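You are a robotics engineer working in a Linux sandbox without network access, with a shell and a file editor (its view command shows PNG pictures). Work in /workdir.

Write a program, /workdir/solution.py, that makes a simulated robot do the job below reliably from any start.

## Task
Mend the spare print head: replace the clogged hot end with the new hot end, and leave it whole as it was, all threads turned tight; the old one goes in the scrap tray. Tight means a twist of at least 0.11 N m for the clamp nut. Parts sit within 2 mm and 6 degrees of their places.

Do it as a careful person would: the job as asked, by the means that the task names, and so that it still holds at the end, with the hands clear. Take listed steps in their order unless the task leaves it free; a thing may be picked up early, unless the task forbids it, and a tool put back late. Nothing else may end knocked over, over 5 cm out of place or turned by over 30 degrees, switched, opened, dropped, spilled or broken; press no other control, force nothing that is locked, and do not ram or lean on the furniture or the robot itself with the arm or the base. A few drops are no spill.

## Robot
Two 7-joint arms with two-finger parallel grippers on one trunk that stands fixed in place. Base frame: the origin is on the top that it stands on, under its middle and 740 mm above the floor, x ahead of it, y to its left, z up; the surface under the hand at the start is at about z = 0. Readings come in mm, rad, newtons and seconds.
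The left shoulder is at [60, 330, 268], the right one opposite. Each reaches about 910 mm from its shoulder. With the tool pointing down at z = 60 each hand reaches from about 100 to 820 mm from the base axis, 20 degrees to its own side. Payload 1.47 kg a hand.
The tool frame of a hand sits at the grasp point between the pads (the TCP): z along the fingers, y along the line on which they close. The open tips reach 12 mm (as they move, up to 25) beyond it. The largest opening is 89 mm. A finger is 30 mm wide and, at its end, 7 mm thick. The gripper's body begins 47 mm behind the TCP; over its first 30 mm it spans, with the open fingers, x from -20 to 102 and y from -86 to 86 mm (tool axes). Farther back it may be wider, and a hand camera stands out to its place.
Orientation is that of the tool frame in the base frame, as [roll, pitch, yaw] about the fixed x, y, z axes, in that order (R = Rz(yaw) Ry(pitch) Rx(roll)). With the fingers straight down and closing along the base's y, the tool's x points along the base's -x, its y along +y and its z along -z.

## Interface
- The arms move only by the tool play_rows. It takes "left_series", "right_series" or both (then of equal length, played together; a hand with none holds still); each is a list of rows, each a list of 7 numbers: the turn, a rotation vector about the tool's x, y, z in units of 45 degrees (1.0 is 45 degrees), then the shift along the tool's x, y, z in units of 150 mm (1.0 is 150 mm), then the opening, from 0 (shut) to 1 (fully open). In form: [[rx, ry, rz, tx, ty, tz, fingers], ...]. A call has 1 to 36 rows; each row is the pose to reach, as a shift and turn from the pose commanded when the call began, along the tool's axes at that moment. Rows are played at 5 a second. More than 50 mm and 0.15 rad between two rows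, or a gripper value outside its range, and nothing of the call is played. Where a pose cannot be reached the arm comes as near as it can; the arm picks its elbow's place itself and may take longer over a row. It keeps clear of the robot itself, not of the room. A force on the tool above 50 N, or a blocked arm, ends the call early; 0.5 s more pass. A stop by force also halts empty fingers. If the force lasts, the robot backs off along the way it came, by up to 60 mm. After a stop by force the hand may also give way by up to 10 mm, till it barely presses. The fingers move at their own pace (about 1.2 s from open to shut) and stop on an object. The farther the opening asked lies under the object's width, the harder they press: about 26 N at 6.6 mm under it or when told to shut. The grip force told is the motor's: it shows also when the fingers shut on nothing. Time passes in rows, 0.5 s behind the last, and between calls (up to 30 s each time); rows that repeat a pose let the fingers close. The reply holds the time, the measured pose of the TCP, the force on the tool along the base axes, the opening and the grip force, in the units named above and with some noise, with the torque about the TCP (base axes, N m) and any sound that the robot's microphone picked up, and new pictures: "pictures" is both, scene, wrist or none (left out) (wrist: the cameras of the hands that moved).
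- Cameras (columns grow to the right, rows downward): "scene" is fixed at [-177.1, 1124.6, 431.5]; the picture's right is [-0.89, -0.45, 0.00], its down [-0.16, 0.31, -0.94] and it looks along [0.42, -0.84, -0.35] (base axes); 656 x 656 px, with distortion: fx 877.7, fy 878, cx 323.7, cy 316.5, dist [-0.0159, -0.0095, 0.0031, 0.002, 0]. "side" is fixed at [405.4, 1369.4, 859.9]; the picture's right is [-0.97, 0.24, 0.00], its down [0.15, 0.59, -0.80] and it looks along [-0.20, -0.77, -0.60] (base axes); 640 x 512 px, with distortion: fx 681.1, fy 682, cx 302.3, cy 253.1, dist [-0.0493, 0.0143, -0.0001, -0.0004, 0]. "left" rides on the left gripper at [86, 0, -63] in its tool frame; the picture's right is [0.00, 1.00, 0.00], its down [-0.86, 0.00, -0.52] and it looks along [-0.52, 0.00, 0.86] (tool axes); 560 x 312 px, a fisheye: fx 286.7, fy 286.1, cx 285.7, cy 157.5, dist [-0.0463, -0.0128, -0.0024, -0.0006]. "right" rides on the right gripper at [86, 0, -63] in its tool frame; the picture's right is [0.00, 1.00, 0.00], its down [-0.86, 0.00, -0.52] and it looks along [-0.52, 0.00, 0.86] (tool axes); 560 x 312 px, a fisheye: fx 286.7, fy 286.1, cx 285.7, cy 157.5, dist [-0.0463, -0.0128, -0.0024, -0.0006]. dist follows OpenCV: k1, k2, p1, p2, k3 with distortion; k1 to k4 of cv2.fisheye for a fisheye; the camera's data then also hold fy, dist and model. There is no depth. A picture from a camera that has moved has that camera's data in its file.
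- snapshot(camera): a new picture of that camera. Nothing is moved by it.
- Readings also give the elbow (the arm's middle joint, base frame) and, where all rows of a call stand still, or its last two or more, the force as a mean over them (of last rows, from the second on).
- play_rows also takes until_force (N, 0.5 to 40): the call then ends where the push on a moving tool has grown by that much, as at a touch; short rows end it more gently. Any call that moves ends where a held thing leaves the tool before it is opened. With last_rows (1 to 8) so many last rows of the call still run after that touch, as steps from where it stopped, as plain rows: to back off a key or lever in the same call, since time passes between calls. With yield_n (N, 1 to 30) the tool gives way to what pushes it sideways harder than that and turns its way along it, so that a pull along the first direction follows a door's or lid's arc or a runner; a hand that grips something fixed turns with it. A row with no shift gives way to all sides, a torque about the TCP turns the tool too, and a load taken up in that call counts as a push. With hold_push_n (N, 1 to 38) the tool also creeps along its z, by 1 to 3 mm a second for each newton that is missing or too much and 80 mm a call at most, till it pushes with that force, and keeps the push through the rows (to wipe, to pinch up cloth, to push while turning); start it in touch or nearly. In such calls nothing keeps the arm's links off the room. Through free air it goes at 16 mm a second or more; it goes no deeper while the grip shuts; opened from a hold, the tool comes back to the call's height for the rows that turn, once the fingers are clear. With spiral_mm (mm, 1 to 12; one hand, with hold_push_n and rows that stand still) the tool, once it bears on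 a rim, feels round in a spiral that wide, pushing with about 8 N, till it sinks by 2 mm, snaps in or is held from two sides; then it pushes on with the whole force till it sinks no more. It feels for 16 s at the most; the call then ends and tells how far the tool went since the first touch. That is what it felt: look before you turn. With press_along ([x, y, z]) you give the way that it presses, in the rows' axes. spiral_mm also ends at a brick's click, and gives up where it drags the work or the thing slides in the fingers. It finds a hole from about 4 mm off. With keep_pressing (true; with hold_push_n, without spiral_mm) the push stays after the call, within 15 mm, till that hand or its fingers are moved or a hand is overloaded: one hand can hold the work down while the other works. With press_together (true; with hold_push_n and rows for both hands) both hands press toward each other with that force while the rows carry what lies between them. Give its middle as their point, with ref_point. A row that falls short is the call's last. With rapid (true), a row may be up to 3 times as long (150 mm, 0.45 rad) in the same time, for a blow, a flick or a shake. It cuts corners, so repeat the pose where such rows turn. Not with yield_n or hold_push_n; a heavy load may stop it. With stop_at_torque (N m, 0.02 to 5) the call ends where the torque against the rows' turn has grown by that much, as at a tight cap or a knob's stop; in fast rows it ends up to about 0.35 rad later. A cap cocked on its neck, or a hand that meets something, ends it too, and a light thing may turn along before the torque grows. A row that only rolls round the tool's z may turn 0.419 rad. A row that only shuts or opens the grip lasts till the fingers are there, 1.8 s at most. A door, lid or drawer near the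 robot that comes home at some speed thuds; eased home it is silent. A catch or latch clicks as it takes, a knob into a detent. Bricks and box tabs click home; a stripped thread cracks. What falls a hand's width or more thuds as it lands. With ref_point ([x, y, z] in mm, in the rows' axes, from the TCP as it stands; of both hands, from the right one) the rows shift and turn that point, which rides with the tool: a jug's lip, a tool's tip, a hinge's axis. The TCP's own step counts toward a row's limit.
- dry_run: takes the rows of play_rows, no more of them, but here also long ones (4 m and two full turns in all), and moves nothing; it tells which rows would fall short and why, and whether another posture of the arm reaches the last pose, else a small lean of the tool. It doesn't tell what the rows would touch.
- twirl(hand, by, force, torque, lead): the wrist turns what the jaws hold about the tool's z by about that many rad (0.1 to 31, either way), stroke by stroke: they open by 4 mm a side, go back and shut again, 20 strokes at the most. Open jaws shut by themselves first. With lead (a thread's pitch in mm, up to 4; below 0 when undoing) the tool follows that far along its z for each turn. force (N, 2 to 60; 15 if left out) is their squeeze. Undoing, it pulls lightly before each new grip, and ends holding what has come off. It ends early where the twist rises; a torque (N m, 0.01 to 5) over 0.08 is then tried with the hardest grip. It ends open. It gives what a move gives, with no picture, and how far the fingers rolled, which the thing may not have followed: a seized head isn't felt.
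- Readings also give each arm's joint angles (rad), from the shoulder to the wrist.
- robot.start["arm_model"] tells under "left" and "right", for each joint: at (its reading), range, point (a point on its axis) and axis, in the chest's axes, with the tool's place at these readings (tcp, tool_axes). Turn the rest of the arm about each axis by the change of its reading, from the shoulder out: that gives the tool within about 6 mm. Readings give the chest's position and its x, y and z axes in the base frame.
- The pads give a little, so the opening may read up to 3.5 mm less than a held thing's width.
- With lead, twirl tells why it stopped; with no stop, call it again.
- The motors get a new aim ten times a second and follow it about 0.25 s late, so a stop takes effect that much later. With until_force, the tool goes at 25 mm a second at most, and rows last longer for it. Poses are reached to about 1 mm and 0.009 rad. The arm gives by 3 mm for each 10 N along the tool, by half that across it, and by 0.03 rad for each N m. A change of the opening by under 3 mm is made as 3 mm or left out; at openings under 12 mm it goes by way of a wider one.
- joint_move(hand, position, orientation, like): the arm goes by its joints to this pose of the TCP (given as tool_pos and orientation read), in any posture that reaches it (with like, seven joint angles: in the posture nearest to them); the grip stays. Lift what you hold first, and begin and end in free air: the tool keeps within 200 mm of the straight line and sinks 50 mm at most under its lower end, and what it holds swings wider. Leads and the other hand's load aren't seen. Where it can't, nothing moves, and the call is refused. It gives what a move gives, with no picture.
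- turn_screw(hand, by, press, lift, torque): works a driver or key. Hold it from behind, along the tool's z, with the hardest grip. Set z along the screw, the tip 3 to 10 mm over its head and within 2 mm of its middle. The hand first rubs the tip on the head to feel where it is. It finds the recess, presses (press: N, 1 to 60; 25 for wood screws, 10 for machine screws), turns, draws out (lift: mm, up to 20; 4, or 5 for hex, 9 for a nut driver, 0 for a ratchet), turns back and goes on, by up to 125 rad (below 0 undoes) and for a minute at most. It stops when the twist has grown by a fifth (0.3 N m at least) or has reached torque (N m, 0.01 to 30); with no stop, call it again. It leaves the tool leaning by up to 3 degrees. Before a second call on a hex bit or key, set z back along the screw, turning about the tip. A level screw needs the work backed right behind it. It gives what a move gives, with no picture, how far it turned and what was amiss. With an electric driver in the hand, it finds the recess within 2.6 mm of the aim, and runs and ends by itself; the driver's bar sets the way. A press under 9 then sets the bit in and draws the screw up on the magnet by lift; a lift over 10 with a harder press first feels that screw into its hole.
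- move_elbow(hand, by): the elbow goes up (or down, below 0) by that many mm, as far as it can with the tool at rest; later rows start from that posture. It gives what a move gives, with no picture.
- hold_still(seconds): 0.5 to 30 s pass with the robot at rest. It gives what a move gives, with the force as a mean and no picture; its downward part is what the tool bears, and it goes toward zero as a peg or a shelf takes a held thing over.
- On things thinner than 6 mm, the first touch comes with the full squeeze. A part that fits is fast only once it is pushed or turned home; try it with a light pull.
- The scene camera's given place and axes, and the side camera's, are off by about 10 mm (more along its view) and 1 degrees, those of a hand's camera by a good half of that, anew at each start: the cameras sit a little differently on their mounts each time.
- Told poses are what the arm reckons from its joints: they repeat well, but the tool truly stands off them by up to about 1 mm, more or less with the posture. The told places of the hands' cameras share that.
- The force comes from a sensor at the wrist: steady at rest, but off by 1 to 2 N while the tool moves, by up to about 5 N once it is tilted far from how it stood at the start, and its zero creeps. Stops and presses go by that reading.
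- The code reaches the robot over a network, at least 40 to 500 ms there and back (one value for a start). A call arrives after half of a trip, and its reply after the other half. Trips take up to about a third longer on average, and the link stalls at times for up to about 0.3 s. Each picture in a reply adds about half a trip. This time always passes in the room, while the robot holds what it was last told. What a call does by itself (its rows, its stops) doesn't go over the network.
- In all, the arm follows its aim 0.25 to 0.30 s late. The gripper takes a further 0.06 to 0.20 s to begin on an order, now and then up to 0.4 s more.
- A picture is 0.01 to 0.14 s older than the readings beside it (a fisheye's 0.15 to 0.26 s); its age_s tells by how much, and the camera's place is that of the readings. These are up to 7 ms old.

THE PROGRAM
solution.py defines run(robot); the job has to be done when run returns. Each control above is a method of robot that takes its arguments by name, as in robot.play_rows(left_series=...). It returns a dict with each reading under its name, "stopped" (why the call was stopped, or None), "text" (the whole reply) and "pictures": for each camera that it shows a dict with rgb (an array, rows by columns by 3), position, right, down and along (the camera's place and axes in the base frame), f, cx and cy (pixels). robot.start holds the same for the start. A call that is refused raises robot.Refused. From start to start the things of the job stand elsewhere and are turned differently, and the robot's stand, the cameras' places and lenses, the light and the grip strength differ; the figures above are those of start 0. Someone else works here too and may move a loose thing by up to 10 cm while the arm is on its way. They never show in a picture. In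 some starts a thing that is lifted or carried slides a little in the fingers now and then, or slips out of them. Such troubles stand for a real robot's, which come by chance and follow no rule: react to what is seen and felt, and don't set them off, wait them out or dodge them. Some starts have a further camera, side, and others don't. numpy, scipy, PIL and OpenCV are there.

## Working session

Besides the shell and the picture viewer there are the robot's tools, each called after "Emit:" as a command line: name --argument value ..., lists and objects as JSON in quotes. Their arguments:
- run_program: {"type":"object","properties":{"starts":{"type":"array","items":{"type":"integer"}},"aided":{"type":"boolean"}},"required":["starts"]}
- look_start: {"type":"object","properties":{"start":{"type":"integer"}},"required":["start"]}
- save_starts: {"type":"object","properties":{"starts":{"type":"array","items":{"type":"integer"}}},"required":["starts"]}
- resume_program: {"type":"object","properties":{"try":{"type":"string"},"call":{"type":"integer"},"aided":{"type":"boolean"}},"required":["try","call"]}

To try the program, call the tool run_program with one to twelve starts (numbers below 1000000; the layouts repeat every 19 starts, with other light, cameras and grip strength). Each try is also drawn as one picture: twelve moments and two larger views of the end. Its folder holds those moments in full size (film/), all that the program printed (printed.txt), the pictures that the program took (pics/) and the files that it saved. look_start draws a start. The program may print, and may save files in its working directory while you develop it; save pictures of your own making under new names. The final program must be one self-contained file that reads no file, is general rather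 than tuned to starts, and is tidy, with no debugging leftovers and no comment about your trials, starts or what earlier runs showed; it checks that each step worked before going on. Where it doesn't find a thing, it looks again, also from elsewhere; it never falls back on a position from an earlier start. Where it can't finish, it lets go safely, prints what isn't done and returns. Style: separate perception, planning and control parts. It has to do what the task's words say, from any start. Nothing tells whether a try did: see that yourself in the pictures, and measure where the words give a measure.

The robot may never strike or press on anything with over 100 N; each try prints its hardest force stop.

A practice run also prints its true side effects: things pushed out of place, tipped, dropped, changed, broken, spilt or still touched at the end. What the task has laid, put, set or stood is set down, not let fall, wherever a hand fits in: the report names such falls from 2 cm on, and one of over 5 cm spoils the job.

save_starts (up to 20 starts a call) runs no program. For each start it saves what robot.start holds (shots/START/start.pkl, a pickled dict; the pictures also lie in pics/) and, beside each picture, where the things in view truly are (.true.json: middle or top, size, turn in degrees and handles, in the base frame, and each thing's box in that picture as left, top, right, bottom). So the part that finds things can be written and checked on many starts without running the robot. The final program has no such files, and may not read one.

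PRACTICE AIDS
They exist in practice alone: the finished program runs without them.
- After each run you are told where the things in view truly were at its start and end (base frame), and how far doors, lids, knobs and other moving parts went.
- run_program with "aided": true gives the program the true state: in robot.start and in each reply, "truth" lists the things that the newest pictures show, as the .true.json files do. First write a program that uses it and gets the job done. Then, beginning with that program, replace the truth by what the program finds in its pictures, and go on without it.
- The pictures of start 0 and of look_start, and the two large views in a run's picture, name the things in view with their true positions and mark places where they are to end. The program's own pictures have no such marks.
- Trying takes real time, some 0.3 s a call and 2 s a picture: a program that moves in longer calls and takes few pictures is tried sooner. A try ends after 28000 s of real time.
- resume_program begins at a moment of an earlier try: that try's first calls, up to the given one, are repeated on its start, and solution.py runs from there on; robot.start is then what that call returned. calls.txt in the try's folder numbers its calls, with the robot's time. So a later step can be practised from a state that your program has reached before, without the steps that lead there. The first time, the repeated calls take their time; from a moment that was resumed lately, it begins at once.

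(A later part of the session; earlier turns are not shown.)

```bash
cd /workdir && cat src/e_job.py
```

```text
class Job:
    """The steps of the job. One arm does the work; the other keeps out of its way."""
    PITCH = 0.8 / (2 * np.pi)       # of the nut's thread, in mm per rad
    TIGHT = 0.11

    def __init__(self, robot):
        self.robot = robot
        self.arms = [Arm(robot, 'left'), Arm(robot, 'right')]
        self.scene = Scene(np.vstack([MAST] + [arm.spheres() for arm in self.arms]))

    def steps(self):
        scene = self.scene
        return [
            ('find the print head, the new hot end and the scrap tray', self.get_ready),
            ('take off the clamp nut', lambda: self.shift_part(scene.nut, self.park)),
            ('take off the fan shroud', lambda: self.shift_part(scene.shroud, self.park)),
            ('put the clogged hot end in the scrap tray', lambda: self.shift_part(scene.old, self.scrap)),
            ('put in the new hot end', lambda: self.shift_part(scene.new, self.fit_hot_end)),
            ('put on the fan shroud', lambda: self.shift_part(scene.shroud, self.fit_shroud)),
            ('put on the clamp nut and tighten it', lambda: self.shift_part(scene.nut, self.fit_nut)),
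        ]

    @property
    def other(self):
        return self.arms[self.arm is self.arms[0]]

    # ---- Getting about ------------------------------------------------------

    def rise(self):
        """Go straight up until the hand is clear of the low things."""
        if self.arm.aim[2, 3] < Scene.HOVER - 1:
            self.arm.line(above(self.arm.aim))

    def travel(self, options, near=()):
        """Go to the first pose of the best option, and give that option's index."""
        arm, reason = self.arm, None
        for _ in range(4):
            self.rise()
            index, way = self.scene.plan(arm.planner, arm.q, arm.hand, self.other.spheres(), options, near,
                                         0.5 if arm.load else 1.1)
            try:
                reason = arm.follow(way)
            except self.robot.Refused as refusal:
                reason = str(refusal)
            if not reason:
                return index
            options = [(cost + 3 * (k == index), poses) for k, (cost, poses) in enumerate(options)]
        raise OutOfReach(f'the arm did not get there: {reason}')

    def can_travel(self, options):
        try:
            self.travel(options)
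        except OutOfReach:
            return False
        return True

    def picture(self):
        picture = self.arm.picture()
        if self.arm.load is None:
            self.scene.bench.add(picture)
        return picture

    # ---- Finding things -----------------------------------------------------

    def get_ready(self):
        scene = self.scene
        self.survey()
        for thing in (scene.head, scene.tray, scene.new):
            thing.at = next(iter(scene.candidates(thing, scene.bench.pictures)), None)
        if scene.head.at is None:
            self.search(scene.head)
        scene.place_head(scene.head.at)
        worker = min(self.arms, key=self.unfitness)
        self.arm = self.arms[worker is self.arms[0]]
        self.can_travel(scene.rests(self.arm.kin.shoulder))
        self.arm = worker
        scene.place_head(self.calibrate(scene.head))
        scene.leaflets = scene.bench.leaflets()
        for thing in (scene.new, scene.tray):
            if not self.confirm(thing, scene.bench.pictures):
                self.search(thing)

    def survey(self):
        """Look over the bench from high up, going further out only as far as it is seen to reach."""
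        scene = self.scene
        for arm in self.arms:
            scene.bench.add(Picture(arm.camera, self.robot.start['pictures'][arm.side]['rgb'], arm.tool, arm.width))
            if arm.tool[2, 3] < 330:
                arm.line(raised(arm.aim, 330 - arm.tool[2, 3]))
        for self.arm in self.arms[::-1]:
            side = np.sign(self.arm.kin.shoulder[1])
            for y, xs in ((110, (340, 230)), (130, (170, 230)), (330, (400, 300, 230)), (560, (330, 230, 130))):
                scene.outline = scene.bench.outline()
                if any(self.can_travel(scene.views((x, side * y, 0), 470, [Scene.STEEP])) for x in xs):
                    self.picture()
        scene.outline, scene.leaflets = scene.bench.outline(), scene.bench.leaflets()

    def unfitness(self, arm):
        """How ill an arm is placed for the job."""
        scene = self.scene
        base = self.arms[arm is self.arms[0]].spheres()[:8]

        def cost(options, part, *near):
            return scene.least_cost(arm.planner, hand_spheres(part.opening), base, options, near)

        total = cost(scene.strokes(False), scene.nut, scene.head)
        total += sum(cost(scene.grips(part), part, scene.head) for part in (scene.shroud, scene.old))
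        if scene.new.at is not None:
            total += min(6, cost(scene.grips(scene.new), scene.new, scene.new))
        if scene.tray.at is not None:
            total += min(15, cost([(c, [above(at @ scene.old.grip), at @ scene.old.grip]) for c, at in scene.in_tray()],
                                  scene.old, scene.tray))
        return total + abs(norm(scene.head.at[:2, 3] - arm.kin.shoulder[:2]) - 400) / 200

    def calibrate(self, thing):
        """Look at a thing from all sides, to learn both its pose and how the camera sits on the hand."""
        camera, visited, sightings = self.arm.camera, [], []

        def sameness(T):
            gaps = [abs(wrap(yaw_of(T) - yaw_of(seen))) + abs(T[2, 3] - seen[2, 3]) / 150 for seen in visited]
            return 1.5 - min(gaps + [1.5])

        while len(sightings) < 6:
            if len(visited) == 12:
                raise Trouble(f'the {thing.name} is not seen well')
            angle, distance = 2.6 * len(visited), 185 if len(visited) % 3 else 260
            point = apply(thing.at, thing.model.corners.mean(0)) + 35 * np.array([np.cos(angle), np.sin(angle), 0])
            self.travel([(cost + 5 * sameness(poses[0]), poses) for cost, poses in self.scene.views(point, distance)])
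            visited.append(self.arm.tool)
            sightings += filter(None, [thing.spot(self.picture(), self.scene.filter_for(thing))])
        for _ in range(3):
            thing.at = fuse(sightings, thing.at, (10, 10, 1e-3, 1e-5, 1e-5, 0.2), calibrate=camera)
            sightings = [Sighting(thing.model, s.picture, thing.at, (2, 2, 2, 0.01, 0.01, 0.03)) for s in sightings]
        camera.calibrated = True
        return thing.at

    def confirm(self, thing, pictures):
        """Take a close look at what may be the thing in these pictures. Tells whether it is found."""
        for thing.at in self.scene.candidates(thing, pictures)[:5]:
            middle = apply(thing.at, thing.model.corners.mean(0))
            if (any(self.can_travel(self.scene.views(middle, distance)) for distance in (230, 320))
                    and thing.spot(self.picture(), self.scene.filter_for(thing))):
                return True
        return False

    def search(self, thing):
        """Look for a thing round where it was last, then all over the bench."""
        last = thing.at if thing.at is not None else self.arm.tool
        for point in self.scene.lookouts(last[:2, 3]):
            if (any(self.can_travel(self.scene.views((*point, 0), distance, (0.25, 0.5))) for distance in (340, 450))
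                    and self.confirm(thing, [self.picture()])):
                return
        thing.at = None
        raise Trouble(f'the {thing.name} is not to be found')

    def sight_head(self, picture, but=None):
        """The head's pose as the arm reckons it in its present posture."""
        scene, part = self.scene, self.arm.load
        screens = [(part.model, picture.tool @ part.held)] if part else []
        sighting = Sighting(scene.head_model(but), picture, scene.head.at, (2, 2, 1, 0.003, 0.003, 0.02), screens=screens)
        if sighting.support < 0.3:
            raise Trouble('the print head does not look as it should')
        return fuse([sighting], scene.head.at, (0.7, 0.7, 0.4, 0.001, 0.001, 0.004))

    def sight_load(self):
        """Take a picture, and measure in it how the part sits in the hand."""
        picture = self.picture()
        if not self.arm.load.measure_held(picture):
            raise Trouble(f'the {self.arm.load.name} does not sit in the hand as it should')
        return picture

    # ---- Taking and setting down --------------------------------------------

    def shift_part(self, part, deliver):
        """Take a part and deliver it; if it slips out or ends up amiss, find it and begin again."""
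        for _ in range(6):
            try:
                if part.held is None:
                    self.unscrew() if part is self.scene.nut and part.seated else self.pick(part)
                if deliver(part):
                    return
            except Slipped:
                self.arm.release()
                self.search(part)
        raise Trouble(f'the {part.name} does not get to its place')

    def pick(self, part):
        arm, scene = self.arm, self.scene
        for _ in range(6):
            self.rise()
            arm.fingers(part.opening)
            options = scene.grips(part)
            grip = inv(part.at) @ options[self.travel(options, [scene.head if part.seated else part])][1][-1]
            if self.home_in(part, grip) and self.shut_on(part):
                arm.take(part, inv(part.grip if part is scene.nut else grip))
                if arm.line(raised(arm.aim, 20), step=3, until_force=15):
                    raise Trouble(f'the {part.name} does not come free')
                return self.rise()
        raise Trouble(f'the {part.name} could not be gripped')

    def home_in(self, part, grip):
        """Bring the open fingers down round a part, looking twice on the way. Tells whether they got there."""
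        arm = self.arm
        for height in (35, 12):
            expected, picture = part.at, self.picture()
            if part.seated:
                part.at = self.sight_head(picture) @ part.seat
            elif not part.spot(picture, self.scene.filter_for(part)):
                self.search(part)
                return False
            moved = untwist(inv(expected) @ part.at)
            if norm(moved[:3]) + 60 * norm(moved[3:]) > 12 or arm.line(raised(part.at @ grip, height), until_force=8):
                return False
        return not arm.line(part.at @ grip, step=1.5, until_force=5)

    def shut_on(self, part):
        self.arm.fingers(0)
        if abs(self.arm.width - part.width) < 3:
            return True
        self.arm.fingers(part.opening)
        return False

    def lower(self, goal, height, beyond):
        """Feel the way down from a height over a pose. Gives the height left at the touch."""
        arm = self.arm
        if not arm.line(raised(goal, height), until_force=6):
            arm.line(raised(goal, -beyond), step=0.6, until_force=3.5)
        return arm.tool[2, 3] - goal[2, 3]

    def carry_over(self, part, places, near=()):
        """Carry a part over the best of these places (cost, pose). Gives that place and a picture from there."""
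        options = [(cost, [above(T), T]) for cost, place in places for T in [part.carrier(place)]]
        return places[self.travel(options, near)][1], self.sight_load()

    def set_down(self, part, place):
        """Set the part down on its place and let go, unless something is in the way. Tells whether it did."""
        if self.lower(part.carrier(place), 5, 2) > 2.5:
            return False
        self.arm.release()
        part.at = place
        self.arm.line(raised(self.arm.aim, 45), step=8)
        return True

    def park(self, part):
        scene, shunned = self.scene, []
        for _ in range(6):
            place, picture = self.carry_over(part, scene.parking(part, shunned))
            if self.set_down(part, place):
                if not part.spot(self.picture(), scene.filter_for(part)):
                    self.search(part)
                return True
            shunned.append(place[:2, 3])
        raise Trouble(f'there is no free place for the {part.name}')

    def scrap(self, part):
        scene, tray = self.scene, self.scene.tray
        for _ in range(6):
            expected = tray.at
            place, picture = self.carry_over(part, scene.in_tray(), [tray])
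            if not tray.spot(picture, scene.filter_for(tray), [(part.model, picture.tool @ part.held)]):
                self.search(tray)
            elif norm(tray.at - expected) < 15 and self.set_down(part, tray.at @ inv(expected) @ place):
                self.picture()
                return True
        raise Trouble(f'the {part.name} does not get into the tray')

    # ---- Putting the head together ------------------------------------------

    def insert(self, part, seat, proud=0.0):
        """Lower the held part onto a seat in the head, trying round about if it catches. Gives the head's pose."""
        arm = self.arm
        goal = part.carrier(self.scene.head.at @ seat)
        tries = [(0, 0)] + [(r * np.cos(a), r * np.sin(a)) for r in (0.5, 1.0) for a in np.array([0, 2, 1, 3]) * np.pi / 2]
        for x, y in tries:
            arm.line(raised(goal, 28), step=10)
            head = self.sight_head(self.sight_load())
            goal = part.carrier(head @ shift(x, y) @ seat)
            if self.lower(raised(goal, proud), 12, 1.5) < 2.5:
                return head
        raise Trouble(f'the {part.name} does not go into its place')

    def let_go_seated(self, part):
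        """Let go of a part in its seat, and look how it lies."""
        self.arm.release()
        part.seated = True
        return self.inspect(part)

    def inspect(self, part):
        """From just above, see how far a part lies off its seat."""
        self.arm.line(raised(self.arm.aim, 30), step=8)
        picture = self.picture()
        head = self.sight_head(picture)
        part.at = head @ part.seat
        return part.misfit(picture, head, [(self.scene.head_model(part), head)])

    def fit_hot_end(self, part):
        self.carry_over(part, [(0, self.scene.head.at @ part.seat)], [self.scene.head])
        self.insert(part, part.seat)
        misfit = self.let_go_seated(part)
        for _ in range(8):
            if misfit is None or norm(misfit[:3]) > 1.6:
                return False
            if abs(misfit[3]) < 0.04:
                return True
            half = np.clip(misfit[3] / 2, -0.1, 0.1)
            before, after = (part.at @ turn(angle, 0) @ shift(z=1.5) @ part.grip for angle in (half, -half))
            self.arm.line(raised(before, 12))
            if not self.arm.line(before, step=1.5, until_force=5) and self.shut_on(part):
                self.arm.line(after, angle_step=0.04)
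                self.arm.fingers(part.opening)
            self.arm.line(part.at @ shift(z=2) @ part.grip)
            misfit = self.inspect(part)
        raise Trouble(f'the {part.name} does not turn square')

    def fit_shroud(self, part):
        self.carry_over(part, [(0, self.scene.head.at @ part.seat)], [self.scene.head])
        self.insert(part, part.seat)
        misfit = self.let_go_seated(part)
        return misfit is not None and norm(misfit[:3]) < 1.6 and norm(misfit[3:]) < 0.05

    # ---- The clamp nut ------------------------------------------------------

    def reach_over_nut(self, tighten):
        """Go over the nut's stud. Gives the grip at which strokes begin, in the nut's frame, and their angle."""
        options = self.scene.strokes(tighten)
        _, start, end = options[self.travel(options, [self.scene.head])][1]
        return inv(self.scene.head.at @ NUT_SEAT) @ start, untwist(inv(start) @ end)[5]

    def regrip_nut(self, start):
        """Let go of the nut, roll back to where strokes begin and grip it again. Gives the force with open fingers."""
        self.arm.fingers(self.scene.nut.opening)
        self.arm.roll(start)
        force = self.arm.read('wrist_force')
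        if not self.shut_on(self.scene.nut):
            raise Slipped('the clamp nut is not between the fingers')
        return force

    def unscrew(self):
        """Turn the nut off, stroke by stroke, with a light pull that lifts it once it is free."""
        arm, nut = self.arm, self.scene.nut
        arm.fingers(nut.opening)
        grip, angle = self.reach_over_nut(tighten=False)
        if not any(self.home_in(nut, grip) or self.rise() for _ in range(3)):
            raise Trouble('the fingers do not get round the clamp nut')
        start = nut.at @ grip
        for _ in range(int(80 / abs(angle))):
            unloaded = self.regrip_nut(start)
            arm.line(raised(start, 2.5) @ turn(angle))
            pull = (unloaded - arm.read('wrist_force'))[2]
            if pull < 2 and not arm.line(raised(arm.aim, 12), step=1, until_force=7):
                arm.take(nut, inv(nut.grip) @ shift(z=3))
                return self.rise()
        raise Trouble('the clamp nut does not come off')

    def fit_nut(self, nut):
        arm = self.arm
        grip, angle = self.reach_over_nut(tighten=True)
        self.sight_load()
        stud = self.insert(nut, NUT_SEAT @ grip @ inv(nut.grip), proud=5) @ NUT_SEAT
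        start = stud @ grip
        arm.line(stud @ turn(-angle) @ inv(stud) @ raised(arm.aim, -1), angle_step=0.1, stop_at_torque=0.1)
        engaged = arm.line(raised(arm.aim, 3), step=0.5, until_force=3)
        arm.line(raised(arm.aim, -1 if engaged else -3))
        arm.release()
        nut.seated = True

        def stroke(by, torque, speed):
            """Tells whether the twist rose to this torque."""
            self.regrip_nut(start)
            arm.line(raised(start, -0.2 - self.PITCH * by) @ turn(by), angle_step=speed, stop_at_torque=torque)
            return 'torque' in (arm.reading['stopped'] or '')

        tight, firm_tries = False, 0
        for _ in range(int(60 / angle)):
            if stroke(angle, 0.07, 0.14):
                stroke(min(angle, 1.2), 1.7 * self.TIGHT, 0.04)
                tight, firm_tries = stroke(min(angle, 0.6), 1.2 * self.TIGHT, 0.03), firm_tries + 1
            if tight or firm_tries == 5:
                break
        arm.fingers(nut.opening)
        misfit = self.inspect(nut)
        down = misfit is not None and misfit[2] < 2
        if down and not tight:
            raise Trouble('the clamp nut cannot be felt to be tight')
        return down

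    # ---- Ending -------------------------------------------------------------

    def withdraw(self):
        """Set down what is still held, and take the hand up and clear."""
        arm = self.arm
        try:
            if arm.load:
                self.park(arm.load)
        except (Trouble, self.robot.Refused):
            pass
        if arm.opening == 0:
            arm.load = None
            arm.fingers(arm.width + 10)
        self.rise()
        self.can_travel(self.scene.views(self.scene.head.at[:3, 3], 330))


def run(robot):
    job = Job(robot)
    steps = job.steps()
    try:
        while steps:
            steps[0][1]()
            steps.pop(0)
    except (Trouble, robot.Refused) as reason:
        print(f'Stopped: {reason}. Not done: ' + '; '.join(name for name, _ in steps) + '.')
    job.withdraw()
```

```bash
cd /workdir && cat src/b3_map.py src/b4_find.py src/b5_things.py src/d0_arm.py
```

```text
class BenchMap:
    """What a set of pictures shows of the bench top, on a grid."""
    CELL = 4.0
    CORNER = np.array([-500.0, -950.0])

    def __init__(self, robot_spheres):
        rows, columns = np.indices((350, 475))
        self.cells = np.dstack([self.CORNER[0] + self.CELL * rows, self.CORNER[1] + self.CELL * columns, 0 * rows])
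        self.bare = np.zeros(rows.shape, bool)
        self.pictures = []
        compass = np.array([(np.cos(a), np.sin(a)) for a in np.arange(8) * np.pi / 4])
        self.robot = (robot_spheres[:, None, :2] + robot_spheres[:, None, 3:] * compass).reshape(-1, 2)

    def add(self, picture):
        self.pictures.append(picture)
        near = norm(self.cells[..., :2] - picture.eye[:2, 3], axis=-1) < 1.5 * picture.eye[2, 3]
        self.bare |= near & (picture.sample(picture.bench, self.cells) > 0.9)

    def top(self):
        """Points of the bench top, without stray patches."""
        labels, _ = ndimage.label(ndimage.binary_opening(self.bare, iterations=3))
        area = np.bincount(labels.ravel())
        area[0] = 0
        return self.cells[area[labels] * self.CELL ** 2 > 12000][:, :2]

    def outline(self):
        """Half planes (nx, ny, offset) round the bench and the robot as it stood: a room has no wall in there."""
        return ConvexHull(np.vstack([self.robot, self.top()])).equations

    def leaflets(self):
        """The poses of the standing leaflets: paper inside their foot and sides, and the bench seen past them."""
        heights = np.arange(0, 211, 30)
        clear, paper = np.zeros((2, len(heights)) + self.bare.shape, np.float32)
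        for picture, (k, height) in itertools.product(self.pictures, enumerate(heights)):
            bench, metal = np.moveaxis(picture.sample(np.dstack([picture.bench, picture.paints['metal']]),
                                                      self.cells + (0, 0, height)), -1, 0)
            clear[k], paper[k] = np.maximum(clear[k], bench), paper[k] + metal
        clear, solid = (ndimage.gaussian_filter(layer, (0, 1, 1)) for layer in (clear, (1 - clear) * (paper > 0)))
        depths, levels = heights * np.tan(np.radians(30)), np.arange(len(heights))
        foot = np.linspace(-195, 195, 14)

        def score(places):
            def at(layer, level, depth, along):
                c, s = np.cos(places[:, 2:]), np.sin(places[:, 2:])
                i = (places[:, :1] + c * depth - s * along - self.CORNER[0]) / self.CELL
                j = (places[:, 1:2] + s * depth + c * along - self.CORNER[1]) / self.CELL
                return layer[level, np.clip(i + 0.5, 0, layer.shape[1] - 1).astype(int),
                             np.clip(j + 0.5, 0, layer.shape[2] - 1).astype(int)]

            front = (at(clear, 0, -11, foot) * at(solid, 0, 7, foot)).mean(1)
            sides = [(at(clear, levels, depths + 4, 222 * s) * at(solid, levels, depths + 4, 202 * s)).mean(1) for s in (1, -1)]
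            gaps = sum(at(clear, k, depth, foot).mean(1) for k, depth in ((0, 20), (0, 90), (0, 170), (3, 60), (6, 112)))
            return np.sqrt(front * (sides[0] + sides[1])) - gaps

        starts = self.cells[(solid[0] > 0.1) & (ndimage.maximum_filter(clear[0], 25) > 0.5)][::3, :2]
        places = np.vstack([np.c_[starts, np.full(len(starts), yaw)] for yaw in np.arange(120) * np.pi / 60])
        scores, found = np.concatenate([score(part) for part in np.array_split(places, 60)]), []
        steps = np.array(list(itertools.product(np.arange(-10, 11, 2), np.arange(-10, 11, 2), np.arange(-4, 5) * 0.008)))
        while len(places) and scores.max() > 0.25:
            near = places[scores.argmax()] + steps
            weights = np.exp(40 * score(near))
            x, y, yaw = weights @ near / weights.sum()
            if score(near).max() > 0.33:
                found.append(flat(x, y, 0, yaw))
            middles = places[:, :2] + 95 * np.c_[np.cos(places[:, 2]), np.sin(places[:, 2])]
            apart = (abs(apply(inv(flat(x, y, 0, yaw)), np.c_[middles, 0 * scores])[:, :2] - (95, 0)) > (190, 330)).any(1)
            places, scores = places[apart], scores[apart]
        return found


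class Kind:
    """A kind of thing: its shape, the ways it can lie, and the paints that it is known by (the first leads)."""

    def __init__(self, model, rests, paints, blot, symmetry=1):
        self.model, self.rests, self.paints, self.blot = model, rests, paints, blot
        self.period = 2 * np.pi / symmetry      # the turn after which it looks the same
        self.yaws = np.arange(0, self.period, np.pi / 12)

    def likeness(self, picture, at, reach=0):
        """How well the paints match, up to 1, at the best place within reach (pixels) of a pose; and that pose."""
        corner, masks = self.model.draw(picture, at)
        size = np.array(masks[next(iter(self.paints))].shape[::-1])
        if size.max() > 700:
            return 0.0, at
        response = np.zeros((2 * reach + 1, 2 * reach + 1), np.float32)
        for paint, weight in self.paints.items():
            inside = masks[paint]
            around = (cv2.dilate(inside.astype(np.uint8), np.ones((9, 9))) > 0) & ~inside
            template = (inside / (inside.sum() + 1) - around / (around.sum() + 1)).astype(np.float32)
            move = np.c_[np.eye(2), reach - corner]
            window = cv2.warpAffine(picture.paints[paint], move, tuple((size + 2 * reach).tolist()))
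            response += weight / 2 * cv2.matchTemplate(window, template, cv2.TM_CCORR)
        _, score, _, best = cv2.minMaxLoc(response)
        middle = apply(at, self.model.corners.mean(0))
        moved = picture.on_level(picture.pixels(middle) + best - reach, middle[2])
        return score, pose(moved - middle) @ at

    def candidates(self, picture, allowed, ways):
        """Scores and poses of what may be this thing, lying in one of its first ways, at points that are allowed."""
        height = apply(self.rests[0], self.model.corners)[:, 2].mean()
        rows, columns = np.indices((300, 300)) - 150
        cell = (picture.eye[2, 3] - height) / 100
        grid = np.dstack([picture.eye[0, 3] + cell * rows, picture.eye[1, 3] + cell * columns, 0 * rows + height])
        paint = picture.sample(np.maximum(picture.paints[next(iter(self.paints))], 0), grid)
        blots = ndimage.gaussian_filter(paint, self.blot / cell) - ndimage.gaussian_filter(paint, 2.5 * self.blot / cell)
        peaks = (blots > 0.12) & (blots == ndimage.maximum_filter(blots, int(4 * self.blot / cell) + 3))
        seeds = grid[peaks][np.argsort(-blots[peaks])]
        found = []
        for seed in seeds[allowed(seeds, picture)][:6]:
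            reach = int(35 * picture.camera.focal[0] / norm(seed - picture.eye[:3, 3]))
            for rest in self.rests[:ways]:
                score, at = max((self.likeness(picture, flat(*seed[:2], 0, yaw) @ rest, reach) for yaw in self.yaws),
                                key=lambda match: match[0])
                found.append(self.refined(picture, at))
        return found

    def refined(self, picture, at):
        """The best match within a few pixels and degrees of a pose."""
        about = pose(apply(at, self.model.corners.mean(0)))
        return max((self.likeness(picture, about @ turn(angle) @ inv(about) @ at, 5) for angle in np.arange(-3, 4) * 0.05),
                   key=lambda match: match[0])


def resting(model, *turns):
    """The poses of a model that lies on the bench, turned in each of these ways."""
    return [shift(z=-apply(T, model.corners)[:, 2].min()) @ T for T in turns]


HEADS = Kind(HEAD, [shift()], {'blue': 0.45, 'red': 0.35, 'black': 0.2}, 12)
TRAYS = Kind(TRAY, [shift()], {'red': 1.0}, 35, symmetry=2)
HOT_ENDS = Kind(HOT_END, resting(HOT_END, shift()), {'metal': 0.7, 'blue': 0.3}, 9)
SHROUDS = Kind(SHROUD, [shift()], {'blue': 0.7, 'black': 0.3}, 12)
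NUTS = Kind(NUT, [shift()], {'red': 1.0}, 7, symmetry=360)


class Thing:
    """A thing of the job, and where it is believed to be."""

    def __init__(self, name, kind):
        self.name, self.kind, self.model = name, kind, kind.model
        self.at = None
        self.roll = 0.005       # how far it may be turned about its x as it lies

    def box(self):
        low, high = self.model.corners.min(0), self.model.corners.max(0)
        return self.at @ pose((low + high) / 2), (high - low) / 2

    def spot(self, picture, allowed, screens=()):
        """Look for the thing in a close picture, at its place or near it. Gives the sighting, or None."""
        kind, sure = self.kind, picture.camera.calibrated
        matches = [kind.refined(picture, kind.likeness(picture, shift(z=z) @ self.at, 35)[1])
                   for z in ((0,) if sure else (-14, 0, 14))]
        if max(score for score, _ in matches) < 0.65:
            matches += kind.candidates(picture, lambda points, picture: allowed(points, picture) & (
                norm(points[:, :2] - self.at[:2, 3], axis=1) < 140), 1)
        spread, reaches = (((4, 4, 0.5, self.roll, 0.005, 0.1), (6, 4, 3, 2, 1.5)) if sure else
                           ((8, 8, 10, 0.02, 0.02, 0.1), (12, 10, 8, 6, 4, 3, 2, 1.5)))
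        guesses = [at for score, at in sorted(matches, key=lambda match: -match[0]) if score > 0.5]
        if guesses and norm((guesses[0] - self.at)[:3, 3]) < 15:
            guesses.append(self.at)
        best = max((Sighting(self.model, picture, at, spread, reaches, screens) for at in guesses),
                   key=lambda sighting: sighting.support, default=None)
        if best is None or best.support < 0.33:
            return None
        yaw = yaw_of(best.pose)
        self.at = flat(*best.pose[:2, 3], self.at[2, 3], yaw - kind.period * round((yaw - yaw_of(self.at)) / kind.period))
        return best


class Part(Thing):
    """A part of the print head: its seat there, and how it is gripped."""

    def __init__(self, name, kind, seat, grip, width, opening, seated=True):
        super().__init__(name, kind)
        self.seat, self.grip, self.width, self.opening, self.seated = seat, grip @ DOWN, width, opening, seated
        self.held = None        # its pose in the tool frame while a hand holds it
        if kind is HOT_ENDS:
            self.roll = 0.3

    def spheres(self):
        """The held part as spheres in the tool frame."""
        corners = self.model.corners[ConvexHull(self.model.corners).vertices]
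        corners = corners[np.unique((corners / 8).round(), axis=0, return_index=True)[1]]
        return np.c_[apply(self.held, corners), np.full(len(corners), 3)]

    def carrier(self, place):
        """The tool pose that has the held part at a place. A hot end's roll is only followed a little."""
        down = inv(self.held)[:3, 2]
        roll = np.arctan2(down[1], -down[2]) if self.kind is HOT_ENDS else 0.0
        return place @ turn(np.clip(roll, -0.07, 0.07) - roll, 0) @ inv(self.held)

    def measure_held(self, picture):
        """Where the part sits between the fingers, which it may have slid in. Tells whether the picture bears that out."""
        spread = (3, 0.5, 3, max(self.roll, 0.015), 0.1, 0.015)
        best = Sighting(self.model, picture, picture.tool @ self.held, spread, reaches=(8, 6, 4, 3, 2, 1.5))
        if best.support < 0.5:
            for x, z, pitch in itertools.product((0, -5, 5), (0, 5), (0, -0.25, 0.25)):
                guess = picture.tool @ shift(x, 0, z + 18) @ turn(pitch, 1) @ shift(z=-18) @ self.held
                best = max(best, Sighting(self.model, picture, guess, spread, reaches=(8, 5, 3, 2, 1.5)),
                           key=lambda sighting: sighting.support)
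        self.held = inv(picture.tool) @ best.pose
        return best.support > 0.4

    def misfit(self, picture, head, screens):
        """How far the part lies off its seat, as a shift and a turn; None if it isn't seen there."""
        seat = head @ self.seat
        play = 0.2 if self.kind is NUTS else 2
        spread = (play, play, 3, max(self.roll, 0.05), 0.05, 0.05)
        best = max((Sighting(self.model, picture, seat @ shift(z=z), spread, screens=screens) for z in (0, 3, 6)),
                   key=lambda sighting: sighting.support)
        return untwist(inv(seat) @ best.pose) if best.support > 0.4 else None



# =============================================================================
# CONTROL
# =============================================================================

class Arm:
    """Moves one arm and keeps its latest readings."""

    def __init__(self, robot, side):
        self.robot, self.side, self.reading = robot, side, robot.start
        self.kin = Kinematics(robot.start, side)
        self.planner = Planner(self.kin)
        self.camera = Camera(robot.start['pictures'][side], self.tool)
        self.aim = self.tool                    # the pose last commanded
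        self.opening = self.width               # the opening last commanded
        self.load = None                        # the part that the hand holds

    def read(self, name):
        return np.array(self.reading[f'{self.side}_{name}'], float)

    @property
    def tool(self):
        return pose(self.read('tool_pos'), Rotation.from_euler('xyz', self.read('orientation')).as_matrix())

    @property
    def q(self):
        return self.read('joint angles')

    @property
    def width(self):
        return float(self.read('grip_width'))

    @property
    def hand(self):
        """The hand as spheres, with its load and with room to let go of it."""
        if self.load:
            return np.vstack([hand_spheres(self.load.opening), self.load.spheres()])
        return hand_spheres(self.width)

    def spheres(self):
        return np.vstack(self.planner.body(self.q, self.hand))

    def note(self, reading, target):
        """Take in the reply to a move. Tells why the move ended early, if it did."""
        self.reading = reading
        gap = untwist(inv(target) @ self.tool)
        early = reading['stopped'] or ('out of reach' if 'out of reach' in reading['text'] else None)
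        self.aim = self.tool if early or norm(gap[:3]) > 6 or norm(gap[3:]) > 0.05 else target
        if self.load and self.width < self.load.width - 6:
            raise Slipped(f'the {self.load.name} slipped out of the fingers')
        return early

    def play(self, poses, **options):
        """Go through these poses, one in each row."""
        grip = min(1.0, self.opening / OPEN)
        rows = [untwist(inv(self.aim) @ T) for T in poses]
        series = [[*map(float, row[3:] / (np.pi / 4)), *map(float, row[:3] / 150), grip] for row in rows]
        return self.note(self.robot.play_rows(**{f'{self.side}_series': series}, **options), poses[-1])

    def line(self, target, step=25.0, angle_step=0.14, **options):
        """Move straight to a pose, by steps of this size in each row."""
        start, way = self.aim, untwist(inv(self.aim) @ target)
        count = int(np.clip(np.ceil(max(norm(way[:3]) / step, norm(way[3:]) / angle_step)), 1, 34))
        early = self.play([start @ twist(way * k / count) for k in range(1, count + 1)] + [target], **options)
        if early and 'until_force' in options and norm(way[:3]) > 1:
            # After a touch the commanded pose lies on the line, as far along as the tool got.
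            self.aim = start @ twist(way * ((inv(start) @ self.tool)[:3, 3] @ way[:3] / (way[:3] @ way[:3])))
        return early

    def roll(self, target):
        """Get onto the axis of a pose that is near, and roll round it quickly to that pose."""
        angle = untwist(inv(target) @ self.aim)[5]
        return self.play([target @ turn(a) for a in np.linspace(angle, 0, int(abs(angle) / 0.4) + 2)] + [target])

    def fingers(self, opening):
        if opening != self.opening:
            self.opening = opening
            self.play([self.aim] * 2)

    def take(self, part, held):
        self.load, part.held, part.seated = part, held, False

    def release(self):
        """Open the fingers; the part is believed to stay where they had it."""
        part, self.load = self.load, None
        part.at, part.held = self.tool @ part.held, None
        self.fingers(part.opening)

    def picture(self):
        self.note(self.robot.hold_still(seconds=0.5), self.aim)
        rgb = self.robot.snapshot(camera=self.side)['pictures'][self.side]['rgb']
        return Picture(self.camera, rgb, self.tool, self.width)

    def follow(self, postures):
        """Go through postures by the joints, in steps short enough to keep to the planned way."""
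        for goal in postures:
            start = self.q
            for q in np.linspace(start, goal, int(np.ceil(abs(goal - start).max() / 0.5)) + 1)[1:]:
                T = self.kin.tool(q)
                angles = Rotation.from_matrix(T[:3, :3]).as_euler('xyz')
                if self.note(self.robot.joint_move(hand=self.side, position=T[:3, 3].tolist(),
                                                   orientation=angles.tolist(), like=q.tolist()), T):
                    return self.reading['stopped']
        return None
```

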